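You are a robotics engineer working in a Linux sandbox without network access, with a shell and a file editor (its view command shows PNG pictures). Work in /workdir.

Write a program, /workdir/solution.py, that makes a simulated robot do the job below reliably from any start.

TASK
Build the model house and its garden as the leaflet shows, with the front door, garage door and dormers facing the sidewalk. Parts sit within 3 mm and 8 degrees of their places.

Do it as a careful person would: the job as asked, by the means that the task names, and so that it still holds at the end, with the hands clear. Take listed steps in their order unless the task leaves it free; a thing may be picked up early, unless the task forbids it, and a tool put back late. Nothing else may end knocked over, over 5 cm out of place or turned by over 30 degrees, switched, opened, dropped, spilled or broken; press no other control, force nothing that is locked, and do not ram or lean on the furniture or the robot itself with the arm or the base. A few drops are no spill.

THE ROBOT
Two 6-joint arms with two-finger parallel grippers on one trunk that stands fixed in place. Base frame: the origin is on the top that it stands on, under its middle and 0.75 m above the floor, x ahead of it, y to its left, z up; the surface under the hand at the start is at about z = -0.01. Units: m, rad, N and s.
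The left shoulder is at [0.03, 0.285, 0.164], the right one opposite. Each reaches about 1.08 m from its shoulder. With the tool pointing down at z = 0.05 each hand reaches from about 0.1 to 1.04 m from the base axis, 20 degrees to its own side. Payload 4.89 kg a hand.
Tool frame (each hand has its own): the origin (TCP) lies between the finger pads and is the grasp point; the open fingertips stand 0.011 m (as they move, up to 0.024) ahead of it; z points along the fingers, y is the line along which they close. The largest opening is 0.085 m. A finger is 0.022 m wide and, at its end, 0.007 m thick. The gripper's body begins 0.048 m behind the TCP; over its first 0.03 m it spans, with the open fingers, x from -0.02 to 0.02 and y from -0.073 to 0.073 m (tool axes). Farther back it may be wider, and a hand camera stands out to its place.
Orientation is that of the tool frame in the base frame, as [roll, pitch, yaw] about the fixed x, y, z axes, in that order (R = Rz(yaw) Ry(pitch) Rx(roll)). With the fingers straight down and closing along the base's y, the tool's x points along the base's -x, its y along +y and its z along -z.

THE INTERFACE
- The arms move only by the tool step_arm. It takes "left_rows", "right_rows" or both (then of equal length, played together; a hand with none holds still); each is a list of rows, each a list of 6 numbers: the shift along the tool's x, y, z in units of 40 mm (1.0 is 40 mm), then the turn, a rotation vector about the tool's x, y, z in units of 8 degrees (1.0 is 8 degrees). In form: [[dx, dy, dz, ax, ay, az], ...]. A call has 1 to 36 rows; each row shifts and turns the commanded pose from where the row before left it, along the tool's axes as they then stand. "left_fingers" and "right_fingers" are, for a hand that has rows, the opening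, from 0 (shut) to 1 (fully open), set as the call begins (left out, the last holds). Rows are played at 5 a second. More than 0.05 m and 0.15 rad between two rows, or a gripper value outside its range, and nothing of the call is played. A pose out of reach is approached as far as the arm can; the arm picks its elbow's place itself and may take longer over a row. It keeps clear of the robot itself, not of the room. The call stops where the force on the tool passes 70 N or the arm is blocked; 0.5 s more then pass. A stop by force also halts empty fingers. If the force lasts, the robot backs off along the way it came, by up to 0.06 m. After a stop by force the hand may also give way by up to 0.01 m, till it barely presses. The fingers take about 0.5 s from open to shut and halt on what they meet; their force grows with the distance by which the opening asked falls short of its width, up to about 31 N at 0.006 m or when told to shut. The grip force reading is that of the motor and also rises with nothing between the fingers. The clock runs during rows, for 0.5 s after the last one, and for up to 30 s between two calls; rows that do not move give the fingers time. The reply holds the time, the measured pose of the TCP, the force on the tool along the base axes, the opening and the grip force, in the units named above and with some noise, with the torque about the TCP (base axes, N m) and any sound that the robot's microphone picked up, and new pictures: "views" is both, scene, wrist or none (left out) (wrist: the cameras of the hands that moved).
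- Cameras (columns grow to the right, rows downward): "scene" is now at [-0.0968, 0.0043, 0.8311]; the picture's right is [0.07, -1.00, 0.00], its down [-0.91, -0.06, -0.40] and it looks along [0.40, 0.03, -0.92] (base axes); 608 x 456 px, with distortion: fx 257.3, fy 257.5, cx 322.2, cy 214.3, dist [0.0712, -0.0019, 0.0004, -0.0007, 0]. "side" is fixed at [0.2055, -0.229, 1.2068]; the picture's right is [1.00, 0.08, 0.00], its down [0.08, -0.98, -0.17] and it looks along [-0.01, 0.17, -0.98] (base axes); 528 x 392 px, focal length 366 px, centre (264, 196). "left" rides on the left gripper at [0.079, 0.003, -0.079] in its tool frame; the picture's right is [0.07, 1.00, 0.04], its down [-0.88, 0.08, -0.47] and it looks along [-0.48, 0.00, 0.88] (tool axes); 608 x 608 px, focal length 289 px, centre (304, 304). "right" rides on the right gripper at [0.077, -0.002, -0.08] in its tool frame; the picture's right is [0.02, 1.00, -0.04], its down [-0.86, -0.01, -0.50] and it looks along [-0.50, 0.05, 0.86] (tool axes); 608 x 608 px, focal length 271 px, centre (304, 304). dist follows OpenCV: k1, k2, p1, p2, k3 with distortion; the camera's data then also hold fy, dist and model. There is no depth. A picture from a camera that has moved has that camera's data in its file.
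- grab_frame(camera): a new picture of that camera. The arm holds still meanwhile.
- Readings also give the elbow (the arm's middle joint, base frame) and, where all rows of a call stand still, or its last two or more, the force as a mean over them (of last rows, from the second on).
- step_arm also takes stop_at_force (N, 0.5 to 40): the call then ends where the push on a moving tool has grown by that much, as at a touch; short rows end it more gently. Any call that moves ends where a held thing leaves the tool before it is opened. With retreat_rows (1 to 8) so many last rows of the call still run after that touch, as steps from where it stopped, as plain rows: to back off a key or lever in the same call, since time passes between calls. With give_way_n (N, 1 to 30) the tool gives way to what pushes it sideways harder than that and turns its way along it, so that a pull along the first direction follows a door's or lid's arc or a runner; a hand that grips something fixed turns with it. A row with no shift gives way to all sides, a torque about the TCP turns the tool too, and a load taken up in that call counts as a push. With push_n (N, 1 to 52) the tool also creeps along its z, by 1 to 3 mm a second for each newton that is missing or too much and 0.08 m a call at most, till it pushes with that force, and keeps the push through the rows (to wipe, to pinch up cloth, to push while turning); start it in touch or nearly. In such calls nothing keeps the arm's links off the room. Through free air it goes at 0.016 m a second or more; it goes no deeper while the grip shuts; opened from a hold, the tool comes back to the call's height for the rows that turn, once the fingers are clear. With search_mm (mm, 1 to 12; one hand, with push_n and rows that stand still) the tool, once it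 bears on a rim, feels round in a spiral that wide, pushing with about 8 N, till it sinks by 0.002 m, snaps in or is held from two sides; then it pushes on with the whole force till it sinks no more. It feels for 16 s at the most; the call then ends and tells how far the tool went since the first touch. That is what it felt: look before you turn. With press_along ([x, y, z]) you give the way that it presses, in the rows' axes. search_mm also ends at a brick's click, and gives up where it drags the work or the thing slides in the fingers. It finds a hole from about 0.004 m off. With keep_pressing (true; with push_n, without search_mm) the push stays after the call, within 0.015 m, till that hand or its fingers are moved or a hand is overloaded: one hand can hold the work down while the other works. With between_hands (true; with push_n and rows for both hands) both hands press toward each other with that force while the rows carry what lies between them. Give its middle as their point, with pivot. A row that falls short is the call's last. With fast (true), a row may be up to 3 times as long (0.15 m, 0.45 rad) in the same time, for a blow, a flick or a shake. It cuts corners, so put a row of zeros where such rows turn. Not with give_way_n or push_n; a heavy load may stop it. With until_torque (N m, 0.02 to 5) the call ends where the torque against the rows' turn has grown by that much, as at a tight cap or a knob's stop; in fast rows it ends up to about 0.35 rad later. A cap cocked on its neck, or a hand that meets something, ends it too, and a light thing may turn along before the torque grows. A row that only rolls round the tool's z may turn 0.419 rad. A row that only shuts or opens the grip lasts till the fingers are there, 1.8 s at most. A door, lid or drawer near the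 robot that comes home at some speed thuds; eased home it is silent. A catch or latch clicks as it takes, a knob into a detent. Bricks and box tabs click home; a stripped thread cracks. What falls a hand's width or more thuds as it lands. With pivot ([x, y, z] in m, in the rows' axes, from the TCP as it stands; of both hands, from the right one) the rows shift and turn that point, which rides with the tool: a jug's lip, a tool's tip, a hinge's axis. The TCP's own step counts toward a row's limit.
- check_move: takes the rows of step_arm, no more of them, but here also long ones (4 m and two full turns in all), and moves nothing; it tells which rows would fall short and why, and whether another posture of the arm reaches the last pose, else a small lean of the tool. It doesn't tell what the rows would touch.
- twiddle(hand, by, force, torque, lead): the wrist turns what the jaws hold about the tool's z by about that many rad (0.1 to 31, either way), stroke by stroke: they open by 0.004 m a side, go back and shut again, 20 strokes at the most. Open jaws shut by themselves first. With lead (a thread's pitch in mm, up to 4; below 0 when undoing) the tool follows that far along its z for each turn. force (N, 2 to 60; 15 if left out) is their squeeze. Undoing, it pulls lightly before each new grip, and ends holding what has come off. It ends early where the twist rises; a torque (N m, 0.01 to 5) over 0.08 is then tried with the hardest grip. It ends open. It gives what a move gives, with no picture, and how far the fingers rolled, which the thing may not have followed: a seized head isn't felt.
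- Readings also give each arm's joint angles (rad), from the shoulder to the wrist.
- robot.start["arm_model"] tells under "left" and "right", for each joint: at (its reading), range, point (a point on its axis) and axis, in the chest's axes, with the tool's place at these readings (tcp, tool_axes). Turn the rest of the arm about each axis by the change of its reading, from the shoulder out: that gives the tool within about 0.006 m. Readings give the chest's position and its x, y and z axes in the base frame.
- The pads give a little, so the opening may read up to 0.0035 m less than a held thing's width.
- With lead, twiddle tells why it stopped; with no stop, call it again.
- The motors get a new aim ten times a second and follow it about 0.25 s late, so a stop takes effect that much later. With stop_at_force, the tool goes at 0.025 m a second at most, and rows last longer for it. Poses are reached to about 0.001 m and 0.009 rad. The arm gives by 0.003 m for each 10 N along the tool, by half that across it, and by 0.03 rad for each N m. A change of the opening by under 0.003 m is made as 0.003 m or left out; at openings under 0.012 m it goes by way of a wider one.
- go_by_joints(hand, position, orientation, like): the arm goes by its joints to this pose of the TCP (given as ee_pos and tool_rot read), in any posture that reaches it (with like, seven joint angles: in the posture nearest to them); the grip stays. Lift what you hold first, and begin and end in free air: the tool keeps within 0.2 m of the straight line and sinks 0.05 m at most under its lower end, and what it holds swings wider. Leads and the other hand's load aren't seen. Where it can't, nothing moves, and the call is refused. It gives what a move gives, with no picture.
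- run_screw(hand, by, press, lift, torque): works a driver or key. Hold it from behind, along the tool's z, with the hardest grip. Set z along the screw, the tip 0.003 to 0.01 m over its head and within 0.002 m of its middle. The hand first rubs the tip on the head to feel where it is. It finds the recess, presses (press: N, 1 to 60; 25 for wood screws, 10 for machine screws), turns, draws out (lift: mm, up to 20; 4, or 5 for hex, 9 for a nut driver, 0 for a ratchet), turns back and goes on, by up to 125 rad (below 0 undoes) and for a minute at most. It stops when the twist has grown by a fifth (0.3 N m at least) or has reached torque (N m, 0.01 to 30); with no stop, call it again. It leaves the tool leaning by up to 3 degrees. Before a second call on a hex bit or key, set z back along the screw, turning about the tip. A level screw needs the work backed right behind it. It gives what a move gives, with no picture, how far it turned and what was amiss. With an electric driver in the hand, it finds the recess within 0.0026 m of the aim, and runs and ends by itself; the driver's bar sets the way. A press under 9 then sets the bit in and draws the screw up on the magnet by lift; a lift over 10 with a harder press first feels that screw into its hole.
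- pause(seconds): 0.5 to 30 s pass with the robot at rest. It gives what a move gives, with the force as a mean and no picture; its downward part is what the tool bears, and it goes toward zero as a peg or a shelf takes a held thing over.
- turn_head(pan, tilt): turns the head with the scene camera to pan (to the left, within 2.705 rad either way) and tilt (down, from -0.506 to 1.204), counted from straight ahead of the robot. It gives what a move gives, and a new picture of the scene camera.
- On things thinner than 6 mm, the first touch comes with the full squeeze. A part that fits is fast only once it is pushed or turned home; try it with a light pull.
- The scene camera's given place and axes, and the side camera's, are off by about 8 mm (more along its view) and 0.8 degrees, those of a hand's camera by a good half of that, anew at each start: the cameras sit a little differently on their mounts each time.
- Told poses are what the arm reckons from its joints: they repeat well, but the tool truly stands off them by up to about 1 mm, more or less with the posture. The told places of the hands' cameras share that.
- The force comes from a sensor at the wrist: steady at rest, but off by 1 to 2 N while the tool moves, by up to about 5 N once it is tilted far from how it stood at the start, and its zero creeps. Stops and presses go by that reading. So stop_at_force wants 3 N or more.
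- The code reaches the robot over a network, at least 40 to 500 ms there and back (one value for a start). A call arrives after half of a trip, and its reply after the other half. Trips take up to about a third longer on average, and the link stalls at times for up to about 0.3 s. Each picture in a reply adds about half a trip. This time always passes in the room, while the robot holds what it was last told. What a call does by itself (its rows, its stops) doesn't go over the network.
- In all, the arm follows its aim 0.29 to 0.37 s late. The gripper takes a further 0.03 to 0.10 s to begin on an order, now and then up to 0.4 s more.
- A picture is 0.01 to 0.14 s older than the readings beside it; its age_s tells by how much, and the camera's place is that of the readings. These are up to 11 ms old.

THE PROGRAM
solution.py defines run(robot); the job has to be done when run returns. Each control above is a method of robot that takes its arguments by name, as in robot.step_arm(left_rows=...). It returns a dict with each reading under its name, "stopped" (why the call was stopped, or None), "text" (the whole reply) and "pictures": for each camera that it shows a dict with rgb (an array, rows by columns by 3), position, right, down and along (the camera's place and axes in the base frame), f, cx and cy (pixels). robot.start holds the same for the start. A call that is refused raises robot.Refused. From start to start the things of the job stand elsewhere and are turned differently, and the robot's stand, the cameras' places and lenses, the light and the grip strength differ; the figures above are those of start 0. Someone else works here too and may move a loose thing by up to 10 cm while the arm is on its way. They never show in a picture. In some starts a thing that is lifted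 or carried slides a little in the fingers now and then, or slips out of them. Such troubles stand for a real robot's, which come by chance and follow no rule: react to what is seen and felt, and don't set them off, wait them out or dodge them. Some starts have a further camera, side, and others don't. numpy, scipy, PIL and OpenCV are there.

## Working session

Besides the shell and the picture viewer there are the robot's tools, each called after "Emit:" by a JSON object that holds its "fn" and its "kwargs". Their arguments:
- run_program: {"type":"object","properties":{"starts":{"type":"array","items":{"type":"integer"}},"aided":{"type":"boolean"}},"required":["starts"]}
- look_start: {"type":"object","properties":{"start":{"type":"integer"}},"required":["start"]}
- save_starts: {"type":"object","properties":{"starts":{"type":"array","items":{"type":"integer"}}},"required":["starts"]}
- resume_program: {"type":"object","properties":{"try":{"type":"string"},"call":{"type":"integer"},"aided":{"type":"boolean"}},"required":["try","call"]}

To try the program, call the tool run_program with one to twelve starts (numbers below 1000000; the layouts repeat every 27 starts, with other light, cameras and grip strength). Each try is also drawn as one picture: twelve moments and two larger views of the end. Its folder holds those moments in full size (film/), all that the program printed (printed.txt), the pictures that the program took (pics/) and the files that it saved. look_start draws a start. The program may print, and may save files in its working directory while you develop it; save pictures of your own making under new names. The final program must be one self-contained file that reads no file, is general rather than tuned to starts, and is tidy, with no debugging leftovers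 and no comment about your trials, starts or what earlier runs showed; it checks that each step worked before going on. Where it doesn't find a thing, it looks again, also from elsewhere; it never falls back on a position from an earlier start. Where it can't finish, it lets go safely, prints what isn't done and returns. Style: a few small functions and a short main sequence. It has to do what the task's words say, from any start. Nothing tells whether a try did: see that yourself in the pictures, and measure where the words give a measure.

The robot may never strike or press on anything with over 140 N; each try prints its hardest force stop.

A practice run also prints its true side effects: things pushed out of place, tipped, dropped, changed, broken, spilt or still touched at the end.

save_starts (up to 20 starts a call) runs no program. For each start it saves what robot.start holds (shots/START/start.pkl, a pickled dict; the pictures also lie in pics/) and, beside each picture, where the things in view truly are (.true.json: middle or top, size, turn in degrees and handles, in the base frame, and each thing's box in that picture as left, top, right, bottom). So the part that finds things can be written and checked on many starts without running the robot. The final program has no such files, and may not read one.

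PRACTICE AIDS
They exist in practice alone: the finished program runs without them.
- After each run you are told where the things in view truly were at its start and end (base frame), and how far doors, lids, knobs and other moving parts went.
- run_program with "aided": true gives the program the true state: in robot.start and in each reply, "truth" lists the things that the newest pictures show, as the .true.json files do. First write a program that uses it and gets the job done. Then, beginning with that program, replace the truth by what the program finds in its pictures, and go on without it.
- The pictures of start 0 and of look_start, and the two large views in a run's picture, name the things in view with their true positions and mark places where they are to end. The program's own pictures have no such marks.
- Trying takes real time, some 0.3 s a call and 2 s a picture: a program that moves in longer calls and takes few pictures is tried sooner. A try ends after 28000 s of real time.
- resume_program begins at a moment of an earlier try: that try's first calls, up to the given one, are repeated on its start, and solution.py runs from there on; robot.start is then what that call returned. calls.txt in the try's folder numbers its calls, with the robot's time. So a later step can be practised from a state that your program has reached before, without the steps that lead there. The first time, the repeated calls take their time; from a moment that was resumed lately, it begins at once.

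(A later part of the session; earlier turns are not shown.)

```bash
cd /workdir; cat src/d_vision.py src/e_finding.py
```

```text
# -------------------------------------------------------- measuring in pictures


@dataclass(eq=False)
class Thing:
    """A shape in the room; its pose holds the scale from the shape's mm to metres."""
    shape: Shape
    T: np.ndarray
    score: float = 0.0
    step: Step = None

    @property
    def middle(self):
        return apply(self.T, self.shape.middle)

    @property
    def points(self):
        return apply(self.T, self.shape.points)

    @property
    def top(self):
        return np.r_[self.middle[:2], apply(self.T, self.shape.corners)[:, 2].max()]


@dataclass(eq=False)
class View:
    """A hand camera's pose and lens, where the robot isn't in its way, its picture and the gain of each colour."""
    T: np.ndarray
    f: float = None
    centre: np.ndarray = None
    free: np.ndarray = None
    image: np.ndarray = None
    gain: np.ndarray = None

    @property
    def eye(self):
        return place_of(self.T)

    def pixels(self, points):
        q = (points - self.eye) @ self.T[:3, :3]
        return q[..., :2] / np.maximum(q[..., 2:], 1e-4) * self.f + self.centre

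    def rays(self, pixels):
        q = (pixels - self.centre) / self.f
        return unit(np.concatenate([q, np.ones_like(q[..., :1])], -1) @ self.T[:3, :3].T)

    def shows(self, points):
        return lookup(self.free, self.pixels(points))

    def colours(self, pixels):
        pixels = pixels.astype(np.float32)
        return cv2.remap(self.image, pixels, None, cv2.INTER_LINEAR, borderMode=cv2.BORDER_REPLICATE) * self.gain


def some(items, count):
    return items[np.unique(np.linspace(0, len(items) - 1, min(count, len(items))).astype(int))]


def lookup(image, pixels):
    """The nearest pixels' values; those of the border for places outside."""
    u = np.clip(pixels[..., 0] + 0.5, 0, image.shape[1] - 1).astype(int)
    v = np.clip(pixels[..., 1] + 0.5, 0, image.shape[0] - 1).astype(int)
    return image[v, u]


def hidden_by(things, view, points, grown=-0.15):
    hidden = np.zeros(len(points), bool)
    for thing in things:
        back = inv(thing.T)
        hidden |= thing.shape.hides(apply(back, view.eye), apply(back, points), grown)
    return hidden


def without(view, things):
    """The view with the things blanked out."""
    free = np.ones_like(view.free, np.uint8)
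    for thing in things:
        for points in thing.shape.solids:
            points = apply(thing.T, points)
            points = points[(points - view.eye) @ view.T[:3, 2] > 0.01]
            if len(points):
                cv2.fillConvexPoly(free, cv2.convexHull(view.pixels(points).astype(np.int32)), 0)
    return replace(view, free=view.free & (cv2.erode(free, None, iterations=3) > 0))


def expected_edges(shape, T, view, others=()):
    """The shape's edge points in sight: their numbers, places, pixels and normals in the picture."""
    k = shape.edges_from(apply(inv(T), view.eye))
    k = k[view.shows(apply(T, shape.edges[k]))]
    k = k[~hidden_by(others, view, apply(T, shape.edges[k]))]
    points = apply(T, shape.edges[k])
    pixels = view.pixels(points)
    along = unit(view.pixels(apply(T, shape.edges[k] + 0.1 * shape.along[k])) - pixels)
    return k, points, pixels, along[:, ::-1] * (-1, 1)


def without_edges(view, things):
    """The view with the things' edges blanked out, so that they aren't taken for those of something else."""
    free = view.free.astype(np.uint8)
    for thing in things:
        _, _, pixels, normals = expected_edges(thing.shape, thing.T, view, things)
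        strokes = pixels[:, None] + normals[:, None, ::-1] * [(3, -3), (-3, 3)]
        cv2.polylines(free, np.rint(strokes).astype(np.int32), False, 0, 3)
    return replace(view, free=free > 0)


def nearest_edges(view, pixels, normals, reach):
    """How far along each normal the picture has an edge, and how clear it is (0 to 1)."""
    if not len(pixels):
        return np.zeros((2, 0))
    steps = np.arange(-reach - 1.5, reach + 1.6, 0.5)
    line = pixels[:, None] + steps[:, None] * normals[:, None]
    along = (normals[:, ::-1] * (-1, 1))[:, None]
    profile = np.mean([view.colours(line + k * along) for k in (-1.5, 0, 1.5)], 0)
    slope = norm(profile[:, 3:] - profile[:, :-3], axis=2)
    before, middle, after = slope[:, :-2], slope[:, 1:-1], slope[:, 2:]
    offsets = steps[1:-4] + 0.75
    peaks = (middle >= before) & (middle > after)
    best = np.argmax(peaks * np.sqrt(middle) * np.exp(-0.8 * (offsets / reach) ** 2), 1)
    a, b, c, found = (v[np.arange(len(best)), best] for v in (before, middle, after, peaks))
    fine = np.clip(0.5 * (c - a) / np.maximum(2 * b - a - c, 1e-6), -0.5, 0.5)
    return offsets[best] + 0.5 * fine, found * b ** 2 / (b ** 2 + 9 ** 2)


def adjust(scene, spread, reaches):
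    """Finds the numbers x for which the (shape, pose, view, others) of scene(x) match their pictures.

    They start from zero, and spread tells how far each is likely to be off."""
    x = np.zeros(len(spread))
    for reach in reaches:
        found = []
        for shape, T, view, others in scene(x * spread):
            k, _, pixels, normals = expected_edges(shape, T, view, others)
            found.append((shape.edges[k], pixels, normals, *nearest_edges(view, pixels, normals, reach)))
        slopes = np.transpose([np.concatenate([
            dot(view.pixels(apply(T, at)) - pixels, normals) * 1e4
            for (_, T, view, _), (at, pixels, normals, *_) in zip(scene((x + 1e-4 * e) * spread), found)])
            for e in np.eye(len(x))])
        gaps, clear = (np.concatenate([f[i] for f in found]) for i in (3, 4))
        step = 0 * x
        for slack in (reach / 1.5, reach / 2, reach / 3, reach / 3):
            weighted = slopes.T * clear / (1 + ((gaps - slopes @ step) / slack) ** 2) ** 2
            step = np.linalg.solve(weighted @ slopes + np.eye(len(x)), weighted @ gaps - x)
        x += step
    return x * spread


def fitted(thing, views, spread, reaches=(4, 3, 2), others=(), axes=np.eye(3)):
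    """The thing moved to match the views; spread is for its shift and turn in these axes, and its size."""
    def moved(x):
        motion = nudge(np.r_[axes @ x[:3], axes @ x[3:6]], thing.middle)
        return motion @ thing.T @ pose(axes=np.eye(3) * (1 + sum(x[6:])))

    def sights(x):
        T = moved(x)
        return [(thing.shape, T, view, others) for view in views]

    found = Thing(thing.shape, moved(adjust(sights, np.array(spread), reaches)))
    return replace(found, score=likeness(found, views, others))


def light_and_tint(ratio):
    """The logarithm of a ratio of colours: its mean, and the square of what is left."""
    ratio = np.log(ratio, dtype=np.float32)
    light = ratio @ np.full(3, 1 / 3, np.float32)
    return light, dot(ratio, ratio) - 3 * light ** 2


def colour_match(seen, paint):
    """How well colours agree (0 to 1), allowing for light and shade, and more so for strong colours."""
    paint = np.asarray(paint, np.float32) + 0.1
    light, tint = light_and_tint((seen / TABLE_SHADE + 0.1) / paint)
    return 1 / (1 + ((light / 0.45) ** 2 + tint / (0.12 ** 2 + 0.3 * light_and_tint(paint)[1])) ** 2)


def colours_seen(thing, view, others=(), count=200):
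    shape, eye = thing.shape, apply(inv(thing.T), view.eye)
    k = some(np.flatnonzero(dot(shape.outward, unit(eye - shape.skin)) > 0.25), count)
    k = k[view.shows(apply(thing.T, shape.skin[k]))]
    k = k[~hidden_by([thing, *others], view, apply(thing.T, shape.skin[k]))]
    light = 0.65 + 0.35 * np.maximum(shape.outward[k] @ axes_of(thing.T)[2], 0)
    seen = lookup(view.image, view.pixels(apply(thing.T, shape.skin[k]))) * view.gain
    return colour_match(seen, shape.colours[k] * light[:, None])


def edges_seen(thing, view, others=()):
    gaps, clear = nearest_edges(view, *expected_edges(thing.shape, thing.T, view, others)[2:], 2)
    return clear / (1 + (gaps / (0.6 + 0.0004 * view.f / norm(view.eye - thing.middle))) ** 4)


def likeness(thing, views, others=()):
    """How well the thing shows (0 to 1); a single view is a close one in the hand's shadow, so colour is left out."""
    edges, colours = [np.concatenate([[0] * 4, *(seen(thing, view, others) for view in views)]).mean()
                      for seen in (edges_seen, colours_seen)]
    return edges * min(1, colours / 0.5) if len(views) > 1 else edges


def turned_round(thing):
    return replace(thing, T=thing.T @ pose(axes=turn(180 * DEG * Z)))


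def frontness(thing, views, others):
    """By how many points the views show a part better this way round than back to front."""
    if len(thing.shape.turns) > 1:
        return np.inf
    return sum(sign * (np.r_[edges_seen(way, view, others), colours_seen(way, view, others, 9999)] - 0.5).sum()
               for sign, way in ((1, thing), (-1, turned_round(thing)))
               for view in best_views(views, thing.top, 12, others))


def in_green(view):
    """The view with nothing but the lawn's colour in it."""
    red, green, blue = np.moveaxis(view.image * view.gain, -1, 0)
    lawn = np.clip((green - np.maximum(red, blue)) / (green + 15) * 6, 0, 1) * 100
    return replace(view, image=np.dstack([cv2.GaussianBlur(lawn, (0, 0), 1)] * 3), gain=1)


# ------------------------------------------------------- finding things in views

BARS = heading(np.arange(6) * 30 * DEG).astype(np.float32)
ON_TABLE, ANYHOW = (0.004, 0.004, 0, 0, 0, 0.15), (0.004, 0.004, 0.004, 0.15, 0.15, 0.15)
SHIFTS, TURNS = [(6.5, 0), (-6.5, 0), (3, 1), (-3, -1), (0, 3), (0, -3)], [(0, 0, 90), (0, 0, 180)]
SURE, FOUND, HINT, STILL_THERE, PLAIN_FRONT = 0.6, 0.5, 0.4, 0.36, 100


def plan_view(view, origin, cell, size, sight):
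    """The view laid flat on a level grid: colours, edges along the BARS and upright edges, and a weight."""
    x, y = np.meshgrid(*(np.float32(origin[i] - view.eye[i] + np.arange(2 * size[i]) * cell / 2) for i in (0, 1)),
                       indexing="ij")
    offsets = np.dstack([x, y, np.full_like(x, origin[2] - view.eye[2])])
    pixels = view.pixels(view.eye + offsets)
    flat = view.colours(pixels)
    dx, dy = (cv2.Sobel(flat, -1, *order, scale=0.25) for order in ((0, 1), (1, 0)))
    xx, xy, yy = dot(dx, dx), dot(dx, dy), dot(dy, dy)
    signs = [flat]
    for a, b in (*BARS[:, :2], np.moveaxis(unit(offsets[..., :2]), -1, 0)):
        across = np.maximum(2 * (b * b * xx - 2 * a * b * xy + a * a * yy) - xx - yy, 0)
        signs.append(cv2.dilate(cv2.blur(across / (xx + yy + 20 ** 2), (3, 3)), None))
    weight = lookup(view.free, pixels[::2, ::2]) / (1 + (norm(offsets[::2, ::2], axis=2) / sight) ** 6)
    return np.dstack([sign[::2, ::2] for sign in (*signs, np.ones_like(x))]) * weight[..., None]


def telling_points(shape, rest):
    """Some of the edge and skin points that show in most views from above."""
    eyes = apply(inv(rest), [Z, *(Z + 0.5 * heading(np.arange(5) * 72 * DEG))])
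    edges = np.sort(np.concatenate([shape.edges_from(eye) for eye in eyes]))
    shown = sum(~shape.hides(eye, shape.skin) & (shape.outward @ unit(eyes[0]) > 0.1) for eye in eyes)
    return some(edges, 71), some(np.flatnonzero(shown > 2), 31)


class Layers:
    """Views laid over one another on level planes above the table; what lies in a plane is sharp there."""

    def __init__(self, views, region, cell=0.0025, sight=0.35):
        self.origin, self.cell, self.maps = region.min(0), cell, {}
        self.size = (np.ptp(region, axis=0)[:2] / cell).astype(int) + 1
        outline = cv2.convexHull(((region - self.origin)[:, 1::-1] / cell).astype(np.int32))
        self.inside = cv2.fillConvexPoly(np.zeros(self.size, np.uint8), outline, 1)
        self.layers = np.zeros((int(0.04 / cell), *self.size, 11), np.float32)
        for view in views:
            flat, eye = plan_view(view, self.origin, cell, self.size, sight), (view.eye - self.origin) / cell
            for level, layer in enumerate(self.layers):
                grow = eye[2] / (eye[2] - 2 * level)
                warp = np.c_[np.eye(2) * grow, eye[1::-1] * (1 - grow)]
                layer += cv2.warpAffine(flat, warp, self.size[::-1], flags=cv2.WARP_INVERSE_MAP)
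        for layer in self.layers:
            layer /= layer[..., 10:] + np.float32([0.02] * 3 + [0.7] * 8)

    def sign_of(self, level, sign):
        """Where a level shows an edge of a given direction (its number) or a colour."""
        if (level, sign) not in self.maps:
            layer = self.layers[min(level, len(self.layers) - 1)]
            found = colour_match(layer[..., :3], sign) if isinstance(sign, tuple) else layer[..., 3 + sign]
            self.maps[level, sign] = np.pad(found, 60)
        return self.maps[level, sign]

    def share(self, points, signs):
        cells = np.rint(points / self.cell / (1, 1, 2)).astype(int)
        return sum(self.sign_of(level, sign)[60 + i:, 60 + j:][:self.size[0], :self.size[1]]
                   for (i, j, level), sign in zip(cells, signs)) / len(cells)

    def agreement(self, shape, T, edges, skin):
        directions = abs(shape.along[edges] @ axes_of(T).T @ np.vstack([BARS, Z]).T).argmax(1)
        return (self.share(apply(T, shape.edges[edges]), directions)
                * self.share(apply(T, shape.skin[skin]), map(tuple, shape.colours[skin])))

    def guesses(self, shape, rest, count):
        """The likeliest places of a shape that rests on the table in a given way."""
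        points = telling_points(shape, rest)
        ways = len(shape.turns) if abs(axes_of(rest)[2, 2]) > 0.99 else 1
        steps = int(min(12 + 0.005 * shape.radius / self.cell, 150) / ways) + 1
        poses = [pose(axes=turn(k * 360 * DEG / ways / steps * Z)) @ rest for k in range(steps)]
        best, which = np.zeros(self.size), np.zeros(self.size, int)
        for k, T in enumerate(poses):
            score = self.agreement(shape, T, *points) * self.inside
            which[score > best], best = k, np.maximum(best, score)
        peaks = np.argwhere((best == ndimage.maximum_filter(best, 9)) & (best > 0.5 * best.max()))
        self.maps.clear()
        return [Thing(shape, pose(self.origin + self.cell * np.array([i, j, 0])) @ poses[which[i, j]])
                for i, j in sorted(peaks, key=lambda peak: -best[tuple(peak)])[:count]]


def best_views(views, point, count, others=()):
    views = [view for view in views if view.shows(point) and not hidden_by(others, view, point[None])[0]]
    return sorted(views, key=lambda view: norm(view.eye - point))[:count]


def checked(guess, views, others, hops=SHIFTS + TURNS, spread=ON_TABLE):
    """The guess fitted to the views, hopping on while a place or turn close by shows better."""
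    def settled(thing, along=0, across=0, angle=0):
        x = thing.T[:3, 0] * (X + Y)
        hop = nudge(np.r_[along * x + across * np.cross(Z, x), angle * DEG * Z], apply(thing.T, thing.shape.centroid))
        return fitted(replace(thing, T=hop @ thing.T), views, spread, others=others)

    views = best_views(views, guess.top, 7, others) if len(views) > 1 else views
    best, last = settled(guess) if views else replace(guess, score=0), STILL_THERE
    while best.score > last + 0.004:
        last, best = best.score, max([best, *(settled(best, *hop) for hop in hops)], key=lambda thing: thing.score)
    return best


def located(guess, views, others, hops=SHIFTS + TURNS):
    """The guess fitted as resting on a level top, unless it shows much better as leaning on something."""
    level = checked(guess, views, others, hops)
    if not level.score:
        return level
    rough = fitted(level, best_views(views, guess.top, 7, others) or views, ANYHOW, (10, 8, 6, 5), others)
    tilted = checked(rough, views, others, [], ANYHOW)
    return tilted if tilted.score > 1.15 * level.score else level


def overlap(a, b):
    core = apply(inv(b.T) @ a.T, 0.6 * some(a.shape.points, 300) + 0.4 * a.shape.middle)
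    return any(((core @ normals.T - offsets).max(1) < 1).mean() > 0.03 for normals, offsets in b.shape.planes)


@cache
def rests(shape):
    """The poses in which a shape can rest on a level top and that can be told apart, the upright one first."""
    hull, middle, downs = ConvexHull(shape.corners).equations, shape.centroid, [-Z]
    for *down, offset in hull[hull[:, 2] < 0.9] if shape in (COLUMN, HEDGE) else hull:
        foot = middle - np.multiply(down, middle @ down + offset)
        if (hull @ np.r_[foot, 1]).max() < 1e-6 and (apply(shape.turns, downs) @ down).max() < 0.97:
            downs.append(down)
    poses = [pose(axes=Rotation.align_vectors(-Z, down)[0].as_matrix()) @ pose(-shape.middle) for down in downs]
    return [raised(T, -apply(T, shape.corners)[:, 2].min()) for T in poses]


def on_level(shapes, scale, views, region, known, upright):
    """Fitted guesses at the shapes on a level region, beside the things that are known."""
    level, views = region[0, 2], [without_edges(view, known) for view in views]
    in_the_way = [thing for thing in known if thing.top[2] > level + 0.008 and thing.shape is not FOOT]
    layers = Layers([without(view, in_the_way) for view in views], region)
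    return [(checked if upright else located)(guess, views, known)
            for shape in dict.fromkeys(shapes) for rest in rests(shape)[:1 if upright else None]
            for guess in layers.guesses(shape, pose(axes=np.eye(3) * scale) @ rest, 6)]


def near_seat(step, seat, views, known):
    """Fitted guesses at a part that sits in its seat, or askew on the rim."""
    views = [without_edges(view, known) for view in views]
    leans = [0 * X, *(0.25 * heading(np.arange(4) * 90 * DEG))]
    poses = [np.eye(4), *(pose(share * (step.depth + abs(step.wall)) * Z, turn(lean)) for share in (0.3, 0.65, 1) for lean in leans)]
    guesses = [located(Thing(step.shape, seat @ T), views, known, []) for T in poses]
    return [replace(guess, step=step) for guess in guesses if guess.middle[2] > apply(seat, step.shape.middle)[2] - 0.002]


def sits(thing, seat):
    """Whether a part is down in a seat, and the right way round."""
    off = apply(thing.T @ thing.shape.turns, thing.shape.corners) - apply(seat, thing.shape.corners)
    return thing.score > STILL_THERE and (abs(off) < (0.0038, 0.0038, 0.0022)).all((1, 2)).any()


def find_leaflet(views, table):
    """Searches the strip behind the plate for the leaflet's dark pictures; its size is its own."""
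    front = LEAFLET.outward[:, 1] < -0.5
    points, dark = LEAFLET.skin[front], LEAFLET.colours[front, 0] < 1

    def standing(x, y, angle, percent):
        return table @ pose((x, y, 0), turn(angle * DEG * Z) * percent / 100)

    def mismatch(numbers):
        pixels = [view.pixels(apply(standing(*numbers), points)) for view in views]
        shown = np.array([lookup(view.free, at) for view, at in zip(views, pixels)])
        shade = np.array([lookup(view.image, at) @ view.gain for view, at in zip(views, pixels)])
        return -np.corrcoef(np.log(shade[shown] + 30), ~(dark & shown)[shown])[0, 1] if (dark & shown).any() else 0

    first = min(product(range(-120, 121, 15), range(150, 231, 20), (-3, 3), (93, 103)), key=mismatch)
    best = minimize(mismatch, first, method="Nelder-Mead",
                    options=dict(initial_simplex=first + np.eye(5, 4) * (10, 10, 3, 5), xatol=0.1))
    say("leaflet", best.x, best.fun)
    if best.fun > -0.55:
        raise Setback("the leaflet wasn't found")
    return fitted(Thing(LEAFLET, standing(*best.x)), views, (0.005, 0.005, 0, 0, 0, 0.03, 0.02), (6, 5, 4, 3, 2))
```

```bash
cd /workdir; cat src/f_robot.py src/i_main.py
```

```text
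# ----------------------------------------------------------------- the robot
# Its links and hands are pictured as balls: x, y, z and radius.

OPEN = 0.085
ROUGH_HAND = np.array([(0, 0, -0.11, 0.05), (0.085, 0, -0.092, 0.022), (-0.05, 0, -0.1, 0.025),
                       *product([0], (-0.05, 0.05), (-0.075, -0.04, -0.005), [0.025])])


def strung(a, b, radius, count):
    middles = np.linspace(a, b, count, axis=-2)
    return np.concatenate([middles, np.full_like(middles[..., :1], radius)], -1)


def stuffed(low, high, radius):
    """Balls that fill a box."""
    lines = [np.linspace(a + 0.8 * radius, b - 0.8 * radius, int((b - a) / (1.6 * radius) + 0.8))
             for a, b in zip(low, high)]
    return np.array(list(product(*lines, [radius])))


def fingertips(width):
    """How far the fingertips stand ahead of the TCP."""
    return np.sqrt(0.0575 ** 2 - (width / 2 - 0.0057) ** 2) - 0.033


@cache
def hand_balls(width):
    y, z = 500 * width, 1000 * fingertips(width)
    finger = np.vstack([
        stuffed((-11, y, z - 3.2), (11, y + 7, z), 2), stuffed((-11, y + 1, z - 22), (11, y + 8, z - 3), 4.5),
        stuffed((-11, y + 1, z - 40), (11, y + 14, z - 21), 5),
        stuffed((-14, y + 1, z - 57), (14, y + 33, z - 41), 9),
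        *[strung((x, y + 7.5, z - 46), (x, 13, -77), 9, 5) for x in (-12, 12)],
        strung((0, y + 24, z - 54), (0, 54 + y / 6, -65 - y / 2), 14, 3)])
    body = [*[strung((0, side, -92), (0, side, -150), 36, 3) for side in (-10, 10)],
            stuffed((-32, -18, -72), (32, 18, -51), 8),
            strung((85, 0, -92), (45, 0, -125), 20, 3), strung((-50, -10, -105), (-50, 10, -105), 20, 2)]
    return np.vstack([finger, finger * (1, -1, 1, 1), *body]) / 1000


def placed(T, balls):
    middles = apply(T, balls[:, :3])
    return np.concatenate([middles, np.broadcast_to(balls[:, 3:], middles[..., :1].shape)], -1)


def gap_between(a, b):
    """The least gap between two sets of balls, for each of many postures."""
    p, q = a[..., :3], b[..., :3]
    squares = dot(p, p)[..., None] + dot(q, q)[..., None, :] - 2 * p @ np.swapaxes(q, -1, -2)
    return (np.sqrt(abs(squares)) - a[..., 3:] - b[..., None, :, 3]).min((-1, -2))


def behind(balls, eye, rays, slack):
    """Which of the rays from the eye pass one of the balls within the slack."""
    sight, radius = balls[:, :3] - eye, balls[:, 3] + slack
    apart = norm(sight, axis=1) > radius + 0.015
    return (rays @ sight[apart].T > np.sqrt((dot(sight, sight) - radius ** 2)[apart])).any(-1)


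def camera_pose(picture):
    axes = np.c_[picture["right"], picture["down"], picture["along"]]
    return pose(picture["position"], Rotation.from_matrix(axes).as_matrix())


class Arm:
    """One arm: its last readings, what it can reach, and its moves and pictures."""

    def __init__(self, robot, name):
        self.robot, self.name, self.other, self.barred = robot, name, None, []
        self.frame, self.opening, self.held, self.hold = np.eye(4), robot.start[name + "_width"], None, None
        self.shoulder = np.add(robot.start["chest position"], robot.start["arm_model"][name]["point"][0])
        self.side = np.sign(self.shoulder[1])
        away = 140 * DEG * self.side
        self.parked = pose(self.shoulder + 0.48 * heading(away) + 0.19 * Z, turn(away * Z) @ DOWN)
        self.read(robot.start)
        self.camera = robot.start["pictures"][name]
        self.mount = inv(self.T) @ camera_pose(self.camera)
        self.lens, self.slack, self.white = np.eye(4), 0.008, None

    def read(self, reply):
        name = self.name
        axes = Rotation.from_euler("xyz", reply[name + "_tool_rot"]).as_matrix()
        self.T, self.width = self.frame @ pose(reply[name + "_ee_pos"], axes), reply[name + "_width"]
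        if self.held:
            self.held.T = self.T @ self.hold

    def wrist(self, place, z):
        """The wrist's middle, the direction of the elbow's axis and that of the wrist's second axis."""
        middle = place - 0.242 * z
        x, y, _ = np.moveaxis(middle - self.shoulder, -1, 0)
        across = heading(np.arctan2(y, x) + self.side * np.arcsin(np.minimum(0.134 / np.hypot(x, y), 1)) + 90 * DEG)
        return middle, across, unit(np.cross(z, across))

    def links(self, T):
        """The balls of base and upper arm, of the forearm and of the wrist, and how well T is in reach."""
        z, shoulder = T[..., :3, 2], self.shoulder + 0 * place_of(T)
        middle, across, axis = self.wrist(place_of(T), z)
        end, inward, ahead = middle - 0.1 * axis, -self.side * across, np.cross(across, Z)
        out, up = dot(end - shoulder, ahead), (end - shoulder)[..., 2]
        span = np.hypot(out, up)
        lean = np.arctan2(out, up) - np.arccos(np.clip((0.425 ** 2 - 0.392 ** 2 + span ** 2) / (0.85 * span), -1, 1))
        elbow = shoulder + 0.425 * (np.sin(lean)[..., None] * ahead + np.cos(lean)[..., None] * Z)
        upper = [strung(shoulder - 0.14 * Z, shoulder + 0.02 * Z, 0.062, 5),
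                 strung(shoulder + 0.04 * inward, shoulder + 0.158 * inward, 0.062, 4),
                 strung(shoulder + 0.138 * inward, elbow + 0.138 * inward, 0.053, 12)]
        fore = [strung(elbow + 0.027 * inward, elbow + 0.147 * inward, 0.06, 3),
                strung(elbow + 0.007 * inward, end - 0.127 * inward, 0.042, 10)]
        wrist = [strung(end - 0.147 * inward, end, 0.042, 5), strung(end, middle + 0.01 * axis, 0.042, 4),
                 strung(middle - 0.02 * z, middle + 0.1 * z, 0.042, 4)]
        leeway = np.min([0.809 - span, out - 0.046, dot(middle - shoulder, ahead) - 0.076,
                         (0.9 - abs(dot(z, across))) / 5, (3.02 - abs(self.bearings(T)[..., 6])) / 5,
                         np.maximum(ahead[..., 0], self.side * ahead[..., 1] - 0.2) / 5], 0)
        return *(np.concatenate(group, -2) for group in (upper, fore, wrist)), leeway

    def balls(self, T):
        return np.concatenate([*self.links(T)[:3], placed(T, hand_balls(self.width))], -2)

    def leeway(self, poses):
        """How far each pose is from the end of the arm's reach, or from too close to itself or the other arm."""
        upper, fore, wrist, leeway = self.links(poses)
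        hand, other = placed(poses, ROUGH_HAND), np.vstack(self.other.links(self.other.parked)[:2])
        for a, b, least in ((wrist, upper, 0.046), (hand, upper, 0.034), (hand, fore, 0.03),
                            (wrist, other, 0.035), (hand, other, 0.033), (fore, other, 0.035)):
            leeway = np.minimum(leeway, gap_between(a, b) - least)
        return leeway

    def bearings(self, T):
        """A pose as angle, distance and height from the shoulder, direction of the fingers, and roll."""
        x, y, height = np.moveaxis(place_of(T) - self.shoulder, -1, 0)
        angle, z = np.arctan2(y, x), T[..., :3, 2]
        axis = self.wrist(place_of(T), z)[2]
        return np.stack([angle, np.hypot(x, y), height, dot(z, heading(angle)), dot(z, heading(angle + 90 * DEG)),
                         z[..., 2], np.arctan2(dot(axis, T[..., :3, 1]), -dot(axis, T[..., :3, 0]))], -1)

    def poses_at(self, bearings):
        angle, distance, height, out, aside, up, roll = bearings.T[..., None]
        ahead = heading(angle[:, 0])
        place = self.shoulder + distance * ahead + height * Z
        z = unit(out * ahead + aside * np.cross(Z, ahead) + up * Z)
        axis = self.wrist(place, z)[2]
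        x = -axis * np.cos(roll) - np.cross(z, axis) * np.sin(roll)
        return pose(place, np.stack([x, np.cross(z, x), z], -1))

    def way(self, a, b, stride):
        """Poses at most a stride apart that lead from one pose to another, easing out and in."""
        a, b = self.bearings(np.array([a, b]))
        rough = self.poses_at(np.linspace(a, b, 21))
        hops = inv(rough[:-1]) @ rough[1:]
        count = int(20 * max(norm(place_of(hops), axis=1).max(), norm(turn_of(hops), axis=1).max() / 3) / stride) + 1
        shares = np.convolve(np.ones(count), (0.25, 0.5, 0.25)).cumsum() / count
        return self.poses_at(a + np.outer(shares, b - a))

    def move(self, *stops, stride=0.047, opening=None, wait=0, **guards):
        """Sets the fingers, moves through the stops and stands for some rows; tells what cut that short."""
        poses = [self.T]
        if opening is not None and abs(min(opening, OPEN) - self.opening) > 1e-4:
            self.opening = float(np.clip(opening, 0.0005, OPEN))
            guards[self.name + "_fingers"] = self.opening / OPEN
            poses *= 4
        for stop in stops:
            poses += list(self.way(poses[-1], stop, stride))
        hops = [inv(a) @ b for a, b in pairwise(poses + poses[-1:] * wait)]
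        rows = [np.r_[place_of(hop) / 0.04, turn_of(hop) / (8 * DEG)].round(9).tolist() for hop in hops]
        for first in range(0, len(rows), 36):
            reply = self.robot.step_arm(**{self.name + "_rows": rows[first:first + 36]}, **guards)
            self.read(reply)
            if self.held and (self.width < self.opening + 0.0006 or "left the tool" in str(reply["stopped"])):
                self.held = None
                raise Setback("a part slipped out of the fingers")
            if reply["stopped"]:
                return reply["stopped"]
        return None

    def set_fingers(self, opening):
        self.move(opening=opening, wait=2)

    def blank_view(self, T, balls):
        """A view without a picture, free wherever the balls don't cover it."""
        view = View(T, self.camera["f"], np.array([self.camera["cx"], self.camera["cy"]]) - 0.5)
        rows, columns = self.camera["rgb"].shape[:2]
        rays = view.rays(np.dstack(np.meshgrid(np.arange(0.5, columns, 2), np.arange(0.5, rows, 2))))
        slack = np.where(balls[:, 3] > 0.04, 0.016, self.slack)
        covered = np.array([behind(balls, view.eye, row, slack) for row in rays]).repeat(2, 0).repeat(2, 1)
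        return replace(view, free=ndimage.binary_erosion(~covered[:rows, :columns], iterations=2))

    def look(self):
        """A new view, tinted so that the table, which fills most of the first one, is grey."""
        picture = self.robot.grab_frame(camera=self.name)["pictures"][self.name]
        self.T = self.frame @ camera_pose(picture) @ inv(self.mount)
        image = cv2.GaussianBlur(np.asarray(picture["rgb"], np.uint8), (0, 0), 0.6)
        robot = np.vstack([self.balls(self.T), self.other.balls(self.other.T)])
        view = self.blank_view(self.T @ self.mount @ self.lens, robot)
        if self.white is None:
            self.white = np.percentile(image[view.free], 65, axis=0).astype(np.float32)
        return replace(view, image=image, gain=TABLE_SHADE / self.white)


# ------------------------------------------------------------------- the job


def survey(scene):
    take_stock(scene, scene.top, 0.28, scene.views)
    if scene.missing():
        take_stock(scene, scene.top, 0.23)
    scene.unknown = 0


def inspect(scene, parts):
    """Looks at built parts from several sides, and makes sure that they sit in their places."""
    count = len(scene.built)
    check_again(scene, look_at(scene, np.array([part.top + 0.003 * Z for part in parts]), 0.22, 3))
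    if len(scene.built) < count:
        raise Setback("a part isn't in its place")


def make_room(scene, parts):
    """Shifts one of the parts, or else one of their neighbours, or else drags one, so that another grip can be had."""
    near = KDTree(np.vstack([part.points for part in parts]))
    apart = {thing: near.query(thing.points)[0].min() for thing in scene.loose if thing.shape is not RACK}
    if not any(shift_part(scene, thing) for thing in sorted(apart, key=apart.get) if apart[thing] < 0.06):
        if not any(drag_part(scene, part) for part in parts):
            raise Setback("a part can't be gripped where it lies")


def fit_part(scene, step, part):
    """Takes the part to the step's seat and looks whether it stayed there; tells whether a grip served."""
    plan = plan_carry(scene, part, scene.seat(step) @ pose(step.drop * Z) @ step.shape.turns)
    if plan:
        arm, grip, part.T, seat = plan
        seat = seat @ pose(-step.drop * Z)
        pick_up(scene, arm, part, grip)
        drop = put_in(scene, arm, step, seat)
        let_go(scene, arm)
        scene.built.append(part := replace(scene.loose.pop(), T=seat, score=1, step=step))
        needs_care = drop or len(step.shape.turns) == 1
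        if needs_care or not sits(tell(part, checked(part, [arm.look()], scene.things(part), [], GRIPPED), "released"), seat):
            inspect(scene, [part])
    return bool(plan)


def work_on(scene, step):
    """Fits the step's part, or clears away what keeps it from being fitted."""
    nearest = sorted(scene.loose, key=lambda thing: norm(thing.middle - place_of(scene.seat(step))))
    parts = [thing for thing in nearest if thing.shape is step.shape]
    strays = [thing for thing in nearest if PLATE.hides(1000 * Z, apply(inv(scene.built[0].T), [thing.middle]) * (X + Y) - Z)]
    say("=====", step.name)
    snapshot(scene)
    if not parts:
        raise Setback(f"the {step.name} wasn't found")
    if strays and strays != parts[:1]:
        make_room(scene, strays)
    elif not any(fit_part(scene, step, part) for part in parts):
        make_room(scene, parts)


def build(scene):
    """Goes on with the next step, or checks the whole model; tells whether there is more to do."""
    if steps := scene.to_do():
        work_on(scene, steps[0])
    else:
        inspect(scene, scene.built[1:])
    return bool(steps)


def recover(scene):
    """Frees the hands and looks at what has happened around them."""
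    places = [place_of(arm.T) for arm in scene.arms]
    for arm in scene.arms:
        if arm.held:
            put_aside(scene, arm)
            places.append(place_of(arm.T))
    look_for_parts(scene, places)


def clear_hands(scene):
    for arm in scene.arms:
        if arm.held:
            put_aside(scene, arm)
        travel(scene, arm, arm.parked)


def persist(robot, scene, task, remedy=None):
    """Repeats the task till it has no more to do, or has been tried too often without any progress."""
    tries, upset = Counter(), False
    while max(tries.values(), default=0) < 12:
        tries[len(scene.built)] += 1
        try:
            if upset and remedy:
                remedy(scene)
            upset = False
            if not task(scene):
                return True
        except (Setback, robot.Refused) as setback:
            print("Setback:", setback)
            say("SETBACK", setback)
            snapshot(scene)
            upset = True
    return False


def run(robot):
    scene = Scene(robot)
    if persist(robot, scene, take_in_room) and persist(robot, scene, survey):
        persist(robot, scene, build, recover)
    persist(robot, scene, clear_hands)
    if scene.to_do():
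        print("Not in place:", ", ".join(step.name for step in scene.to_do()))
```

```bash
cd /workdir; cat src/g_scene.py
```

```text
# ------------------------------------------------- getting about above the table

CLEAR, ROOMY, DARING = 0.015, 0.024, 0.012
CHANCE = np.random.default_rng(0)


class Scene:
    """The arms and all that is known to stand around them."""

    def __init__(self, robot):
        self.arms = left, right = Arm(robot, "left"), Arm(robot, "right")
        left.other, right.other = right, left
        self.table, self.scale, self.unknown = -0.005, 0.001, 0.29
        self.trunk = [Thing(shape, pose(place * (X + Y), np.eye(3) / 1000))
                      for shape, place in ((POST, 0), *product((FOOT, STAND), (left.shoulder, right.shoulder)))]
        self.fixed, self.built, self.loose, self.views, self.top = self.trunk, [], [], [], None
        self.vantages = iter(grid((0.28, 0.38, 0.33), (0, 0.2, -0.15)))

    def things(self, *but):
        return [thing for thing in self.fixed + self.built + self.loose if thing not in but]

    def missing(self):
        kit = Counter([RACK, *(step.shape for step in STEPS)])
        return list((kit - Counter(thing.shape for thing in self.things())).elements())

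    def to_do(self):
        return [step for step in STEPS if all(part.step is not step for part in self.built)]

    def seat(self, step):
        return self.built[0].T @ pose(step.seat)


class Obstacles:
    """Tells how much room an arm and its load have among the things; daring uses up some of the arm's margins."""

    def __init__(self, scene, *but, daring=0.0):
        self.floor, self.daring = scene.table + scene.unknown, daring
        self.points = KDTree(np.vstack([thing.points for thing in scene.things(*but)]), balanced_tree=False)

    def gap(self, balls, enough=0.03):
        gaps = np.where(balls[..., 3] < 0.05, balls[..., 2] - balls[..., 3] - self.floor, enough).min(1)
        for radius in np.unique(balls[:1, :, 3]):
            middles = balls[:, balls[0, :, 3] == radius, :3]
            gaps = np.minimum(gaps, self.points.query(middles, distance_upper_bound=radius + enough)[0].min(1) - radius)
        return gaps

    def hand_gap(self, poses, width, load=(), enough=0.03):
        return self.gap(placed(poses, np.vstack([hand_balls(min(width, OPEN)), *load])), enough)

    def leeway(self, arm, poses):
        return np.minimum(arm.leeway(poses), self.gap(np.concatenate(arm.links(poses)[:3], 1)[:, 10:]) - 0.018)

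    def allow(self, arm, poses, least, width, load=(), spare=0.0):
        """Which of the poses the arm can take while hand and load keep the least gap."""
        fine = self.hand_gap(poses, width, load, abs(least) + 1e-4) > least
        for T in arm.barred:
            fine &= remoteness(poses, T) > 0.02
        if fine.any():
            fine[fine] = self.leeway(arm, poses[fine]) > spare - self.daring
        return fine


def remoteness(poses, T):
    """About how far the hand's parts have to go from one pose to others."""
    return norm((poses - T) * (0.1, 0.1, 0.1, 1), axis=(-2, -1))


def load_balls(shape, hold):
    return [np.pad(apply(hold, np.vstack([some(shape.corners, 40), some(shape.points, 120)])), ((0, 0), (0, 1)))]


def load_of(arm):
    return load_balls(arm.held.shape, arm.hold) if arm.held else []


def gaps_to_bases(arm, poses):
    """How far the arm's load, if it has one, keeps from the joints at the foot of both arms."""
    joints = np.array([(*each.shoulder[:2], 0.08, 0.1) for each in (arm, arm.other)])
    return [gap_between(placed(poses, balls), joints) for balls in load_of(arm)]


def reach(arm, *stops, wait=2, **options):
    """Moves as told and makes sure that the hand got there; if not, it backs off and that pose isn't tried again."""
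    start = arm.T
    stopped = arm.move(*stops, wait=wait, **options)
    if stopped or norm(place_of(arm.T - stops[-1])) > 0.012:
        way = np.concatenate([arm.way(a, b, 0.005) for a, b in pairwise((start, *stops))])
        arm.move(*way[remoteness(way, arm.T).argmin()::-4][1:4], stride=0.012)
        arm.barred.append(stops[-1])
        raise Setback(stopped or "the arm fell short")


def backed(T, distance):
    """The pose drawn back upward, square to the line along which the fingers close."""
    return pose(np.multiply.outer(distance, unit(Z - T[2, 1] * T[:3, 1]))) @ T


def headroom(arm, T, obstacles, width, load=(), least=0.0):
    """How far the hand has to back off from a pose to be in free air; zero if it can't."""
    distances = np.arange(0.005, 0.17, 0.005)
    free = obstacles.allow(arm, backed(T, distances), CLEAR, width, load)
    if obstacles.daring and not free.any():
        free = distances > 0.05
    way = backed(T, distances[:free.argmax() + 1])
    return distances[free.argmax()] * (free.any() and obstacles.allow(arm, way, least, width).all())


def rise(scene, arm, opening):
    """Draws the hand back till it is in free air, also with such an opening."""
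    poses, obstacles = backed(arm.T, np.arange(0, 0.2, 0.005)), Obstacles(scene)
    gaps = [obstacles.hand_gap(poses, width, load_of(arm)) for width in np.linspace(arm.width, opening, 4).round(3)]
    gaps += map(np.minimum.accumulate, gaps_to_bases(arm, poses))
    if steps := np.minimum(np.min(gaps, 0), CLEAR).argmax():
        arm.move(poses[steps], stride=0.012)


def route(arm, goal, clear):
    """Stops with clear stretches between: none, or ones higher up, or else ones found by chance from both ends."""
    ends = arm.bearings(np.array([arm.T, goal]))
    for height, distance in product(np.arange(ends[:, 2].min(), 0.25, 0.02), (None, 0.4)):
        stops = np.linspace(*ends, 4)
        stops[:, 2], stops[1:3, 1] = np.maximum(stops[:, 2], height), distance
        stops = [arm.T, *arm.poses_at(stops if distance else stops[::3]), goal]
        if all(clear(a, b, stride) for stride in (0.06, 0.008) for a, b in pairwise(stops)):
            return stops
    trees = [[arm.T]], [[goal]]
    for side in (0, 1) * 1000:
        aim = ends[0] + CHANCE.random() * (ends[1] - ends[0]) + CHANCE.normal(size=7) * (0.2, 0, 0, 0.2, 0.2, 0, 0.5)
        aim[1:3] = CHANCE.uniform((0.25, -0.1), (0.8, 0.35))
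        chain = min(trees[side], key=lambda chain: remoteness(arm.poses_at(aim[None])[0], chain[-1]))
        stop = arm.poses_at(np.linspace(arm.bearings(chain[-1]), aim, 20))[CHANCE.choice((1, 3, 8, 19))]
        if clear(chain[-1], stop):
            trees[side].append([*chain, stop])
            first, last = (min(tree, key=lambda chain: remoteness(stop, chain[-1])) for tree in trees)
            if clear(first[-1], last[-1]):
                return first + last[::-1]
    arm.barred.append(goal)
    raise Setback("no free way was found")


def travel(scene, arm, goal, opening=None):
    """Goes to the goal through free air, once the other arm is out of the way."""
    if norm(place_of(arm.other.T - arm.other.parked)) > 0.02 and goal is not arm.parked:
        travel(scene, arm.other, arm.other.parked)
    obstacles, load, width = Obstacles(scene), load_of(arm), opening or arm.width
    rise(scene, arm, width)

    def room(poses):
        return np.array([obstacles.hand_gap(poses, width, load) - ROOMY, obstacles.leeway(arm, poses),
                         *(gaps - CLEAR for gaps in gaps_to_bases(arm, poses))])

    def clear(a, b, stride=0.008):
        way = arm.way(a, b, stride)
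        needed = np.min([has + 0.12 * remoteness(way, end) - 0.003 for end, has in ends], 0)
        return (stride > 0.05 or clear(a, b, 0.06)) and (room(way) > np.minimum(needed, 0)).all()

    ends = [(end, room(end[None])) for end in (arm.T, goal)]
    stops = route(arm, goal, clear)
    for k in range(len(stops) - 2, 0, -1):
        if clear(stops[k - 1], stops[k + 1]):
            del stops[k]
    reach(arm, *stops[1:], opening=opening)


# ------------------------------------------------------------- looking around


def aimed(arm, target, roll, tilt, distance):
    """The tool's pose for a picture of the target; roll and tilt, in degrees, say from which side."""
    x, y, _ = target - arm.shoulder
    axes = turn((np.arctan2(y, x) + arm.side * roll * DEG) * Z) @ turn(-tilt * DEG * Y) @ DOWN
    return pose(target - axes @ (place_of(arm.mount) + distance * turn(-12 * DEG * Y) @ Z), axes)


def in_sight(scene, view, spots, sight):
    seen = view.shows(spots) & (norm(spots - view.eye, axis=1) < sight)
    seen[seen] = ~hidden_by(scene.fixed + scene.built, view, spots[seen])
    return seen


def lookouts(scene, arm, spots, distance):
    """Free poses of the arm, each with its camera's place and the spots that it would show."""
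    poses = np.array([aimed(arm, spot, roll, tilt, distance) for spot in some(spots, 12 + len(spots) // 16)
                      for roll in range(-135, 181, 45) for tilt in (-10, 20, 40)])
    blank = arm.blank_view(arm.mount @ arm.lens, hand_balls(OPEN))
    for T in poses[Obstacles(scene).allow(arm, poses, 1.5 * CLEAR, OPEN, spare=0.01)]:
        view = replace(blank, T=T @ blank.T)
        covered = behind(np.vstack(arm.links(T)[:2]), view.eye, unit(spots - view.eye), 0.025)
        yield arm, T, view.eye, in_sight(scene, view, spots, 1.35 * distance) & ~covered


def look_at(scene, spots, distance, times, views=()):
    """Takes pictures till each spot has been seen so many times, from different sides."""
    options = [option for arm in scene.arms for option in lookouts(scene, arm, spots, distance)]
    views, wanted = list(views), np.full(len(spots), float(times))
    for count in range(60 if options else 0):
        if count == len(views):
            worth = np.array([seen @ np.maximum(wanted, 0) for *_, seen in options])
            if worth.max() <= 0.008 * len(spots):
                break
            cost = [0.3 + norm(place_of(T - arm.T)) + 0.15 * norm(axes_of(T) - axes_of(arm.T)) for arm, T, *_ in options]
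            arm, T, *_ = options.pop(np.argmax(worth / np.square(cost) * (worth > 0.008 * len(spots))))
            travel(scene, arm, T, OPEN)
            views.append(arm.look())
        wanted -= in_sight(scene, views[count], spots, 1.35 * distance)
        options = [option for option in options if norm(option[2] - views[count].eye) > 0.3 * distance]
        if not options:
            break
    return views


def grid(xs, ys, z=0.0):
    return np.array(list(product(xs, ys, [z])))


def find_plate(scene, arm):
    """A first idea of where the base plate lies, from high above the table."""
    for spot in scene.vantages:
        travel(scene, arm, aimed(arm, spot, 50, 5, 0.42), OPEN)
        view = arm.look()
        layers = Layers([view], grid((0, 0.7), (-0.5, 0.5), scene.table), 0.006, sight=0.6)
        for plate in layers.guesses(PLATE, pose(PLATE_HEIGHT * scene.scale * Z, np.eye(3) * scene.scale), 1):
            say("plate guess", colours_seen(plate, view).mean())
            if colours_seen(plate, view).mean() > 0.4:
                return plate
    raise Setback("the base plate wasn't found")


def circle_plate(scene, arm, plate):
    """Views of the plate from all sides."""
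    poses = np.array([aimed(arm, apply(plate.T, x * X), *side) for x, *side in (
        (0, 160, 0, 0.26), (70, 90, 20, 0.25), (0, 45, 25, 0.33), (-90, 20, -5, 0.24), (90, 0, -5, 0.24),
        (-50, -60, 20, 0.25), (0, -120, 15, 0.28))])
    for T in poses[Obstacles(scene).allow(arm, poses, CLEAR, OPEN, spare=0.005)]:
        travel(scene, arm, T, OPEN)
        yield arm.look()


def calibrate(arm, plate, views):
    """Measures the plate, the kit's size and how the arm's camera sits; gives the views set right."""
    spread = np.array([0.01, 0.01, 0.01, 0, 0, 0.05, 0.05, *[0.005] * 3, *[0.01] * 3, 0.001, 0.001])
    views = [replace(view, T=view.T @ inv(arm.lens)) for view in views]
    for shape, pictures, reaches in ((LAWN, [in_green(view) for view in views], (24, 20, 16, 12, 8, 6, 4, 3)),
                                     (PLATE, views, (3, 2, 1.5))):
        def moved(x):
            return nudge(x[:6], plate.middle) @ plate.T @ pose(axes=np.eye(3) * (1 + x[6]))

        def sights(x):
            T = nudge(np.r_[0 * Z, x[13:], 0], plate.middle) @ moved(x)
            return [(shape, T, replace(view, T=view.T @ arm.lens @ nudge(x[7:13])), ()) for view in pictures]

        found = adjust(sights, spread, reaches)
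        plate.T, arm.lens, arm.slack = moved(found), arm.lens @ nudge(found[7:13]), 0
    views = [replace(view, T=view.T @ arm.lens) for view in views]
    say("plate", arm.name, len(views), likeness(plate, views), norm(plate.T[:3, 0]) * 1e5)
    if likeness(plate, views) < FOUND:
        raise Setback("the base plate couldn't be measured")
    return views


def furnish(scene, plate):
    """Takes the kit's size, the table's height and the rough places of leaflet and wall from the plate."""
    table = pose(apply(plate.T, -PLATE_HEIGHT * Z), axes_of(plate.T) / 1000)
    scene.built, scene.scale, scene.table, scene.unknown = [plate], norm(plate.T[:3, 0]), table[2, 3], 0.1
    scene.fixed = [*scene.trunk, Thing(ROOM, table), Thing(LEAFLET, table @ pose(150 * Y, np.diag((1.5, 1.25, 1.2))))]
    scene.top = apply(table, grid(range(-560, 561, 40), range(-320, 401, 40), 22))


def take_in_room(scene):
    """Measures the plate with each hand's camera, and makes the two arms agree on its place."""
    left, right = scene.arms
    scene.fixed, scene.built, scene.unknown = scene.trunk, [], 0.29
    for arm in scene.arms:
        bearings = arm.bearings(arm.T)
        bearings[1:3] = 0.44, 0.19
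        reach(arm, raised(arm.T, 0.03), *arm.poses_at(bearings[None]), wait=0)
    furnish(scene, plate := find_plate(scene, left))
    views, place = calibrate(left, plate, circle_plate(scene, left, plate)), plate.middle
    furnish(scene, plate)
    scene.views = calibrate(right, plate, circle_plate(scene, right, plate))
    furnish(scene, plate)
    scene.views += [replace(view, T=pose(plate.middle - place) @ view.T) for view in views]
    left.frame = pose(plate.middle - place) @ left.frame
    say("arms differ", (plate.middle - place) * 1e3)
    scene.fixed[-1] = find_leaflet(scene.views, scene.fixed[-2].T)


def is_covered(scene, part):
    """Whether something that a built part bears lies on it, or may do so."""
    above = [thing.shape for thing in scene.things()
             if norm(thing.middle - part.middle) < 0.08 and thing.middle[2] > part.middle[2]]
    return any(step.bearer is part.shape and step.shape in above + scene.missing() for step in STEPS)


def check_again(scene, views):
    """Strikes off what the views should show in its place, but don't."""
    for thing in scene.loose + scene.built[1:]:
        others = scene.things(thing)
        close = [view for view in best_views(views, thing.top, 7, others) if norm(view.eye - thing.top) < 0.38]
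        gone = len(close) > 2 and not (thing.step and is_covered(scene, thing)) and (
            not sits(tell(thing, located(thing, close, others, [])), thing.T)
            or frontness(thing, close, others) < -PLAIN_FRONT / 2)
        if gone or not thing.score:
            (scene.built if thing.step else scene.loose).remove(thing)
            say("STRUCK", nm(thing))


def adopt(scene, guesses, views, least):
    """Takes the best guesses for the missing parts, upright ones for choice, doubtful ones after a closer look."""
    refuted = []
    for guess in sorted(guesses, key=lambda thing: -thing.score * (1 if lean_of(thing.T) < 1 else 0.88)):
        thing, known, closer = replace(guess, step=None), scene.things(), []
        others = [other for other in known if other.shape not in (guess.step and guess.step.bearer, FOOT)]
        others += [other for other in refuted if other.shape is thing.shape]
        if thing.score < least or thing.shape not in scene.missing():
            continue
        if thing.points[:, 2].min() < scene.table - 0.004 or any(overlap(thing, other) for other in others):
            continue
        if thing.score < SURE or abs(frontness(thing, views, known)) < PLAIN_FRONT:
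            refuted.append(thing)
            closer = look_at(scene, thing.top[None], 0.19 + 0.4 * scene.unknown, 5)
            closer = [without_edges(view, known) for view in closer or look_at(scene, thing.top[None], 0.28, 5)]
            thing = tell(thing, located(thing, closer, known), "closer")
        if frontness(thing, views + closer, known) < 0:
            thing = turned_round(thing)
        if steps := [step for step in scene.to_do() if step.shape is thing.shape and sits(thing, scene.seat(step))]:
            thing = replace(thing, T=scene.seat(steps[0]), step=steps[0])
        if thing.score > FOUND:
            (scene.built if thing.step else scene.loose).append(thing)
            say("seated" if thing.step else "found", nm(thing), thing.score, frontness(thing, views + closer, known), thing.middle * 1e3, axes_of(thing.T)[2])


def take_stock(scene, spots, distance, views=()):
    """Looks over a stretch of the table and brings the lists of things up to date; gives the views."""
    def resting(height, upright=False):
        region = spots * (X + Y) + (scene.table + height * scene.scale) * Z
        return on_level(scene.missing(), scene.scale, views, region, scene.things(), upright)

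    views = look_at(scene, spots, distance, 3, views)
    check_again(scene, views)
    for _ in range(2):
        if len(scene.missing()) > 2:
            adopt(scene, resting(0, upright=True), views, SURE)
    if scene.missing():
        in_seats = [guess for step in scene.to_do() if step.shape in scene.missing()
                    for guess in near_seat(step, scene.seat(step), views, scene.things())]
        adopt(scene, resting(0) + resting(PLATE_HEIGHT) + in_seats, views, HINT)
    return views


def look_for_parts(scene, places):
    """Looks around the places, then ever farther afield while a part is missing."""
    apart, views = KDTree(np.array(places)[:, :2]).query(scene.top[:, :2])[0], []
    for radius in (0.14, 0.3, 2):
        views = take_stock(scene, scene.top[apart < apart.min() + radius], 0.24, views)
        check_again(scene, views)
        if set(scene.missing()) <= {RACK}:
            break
```

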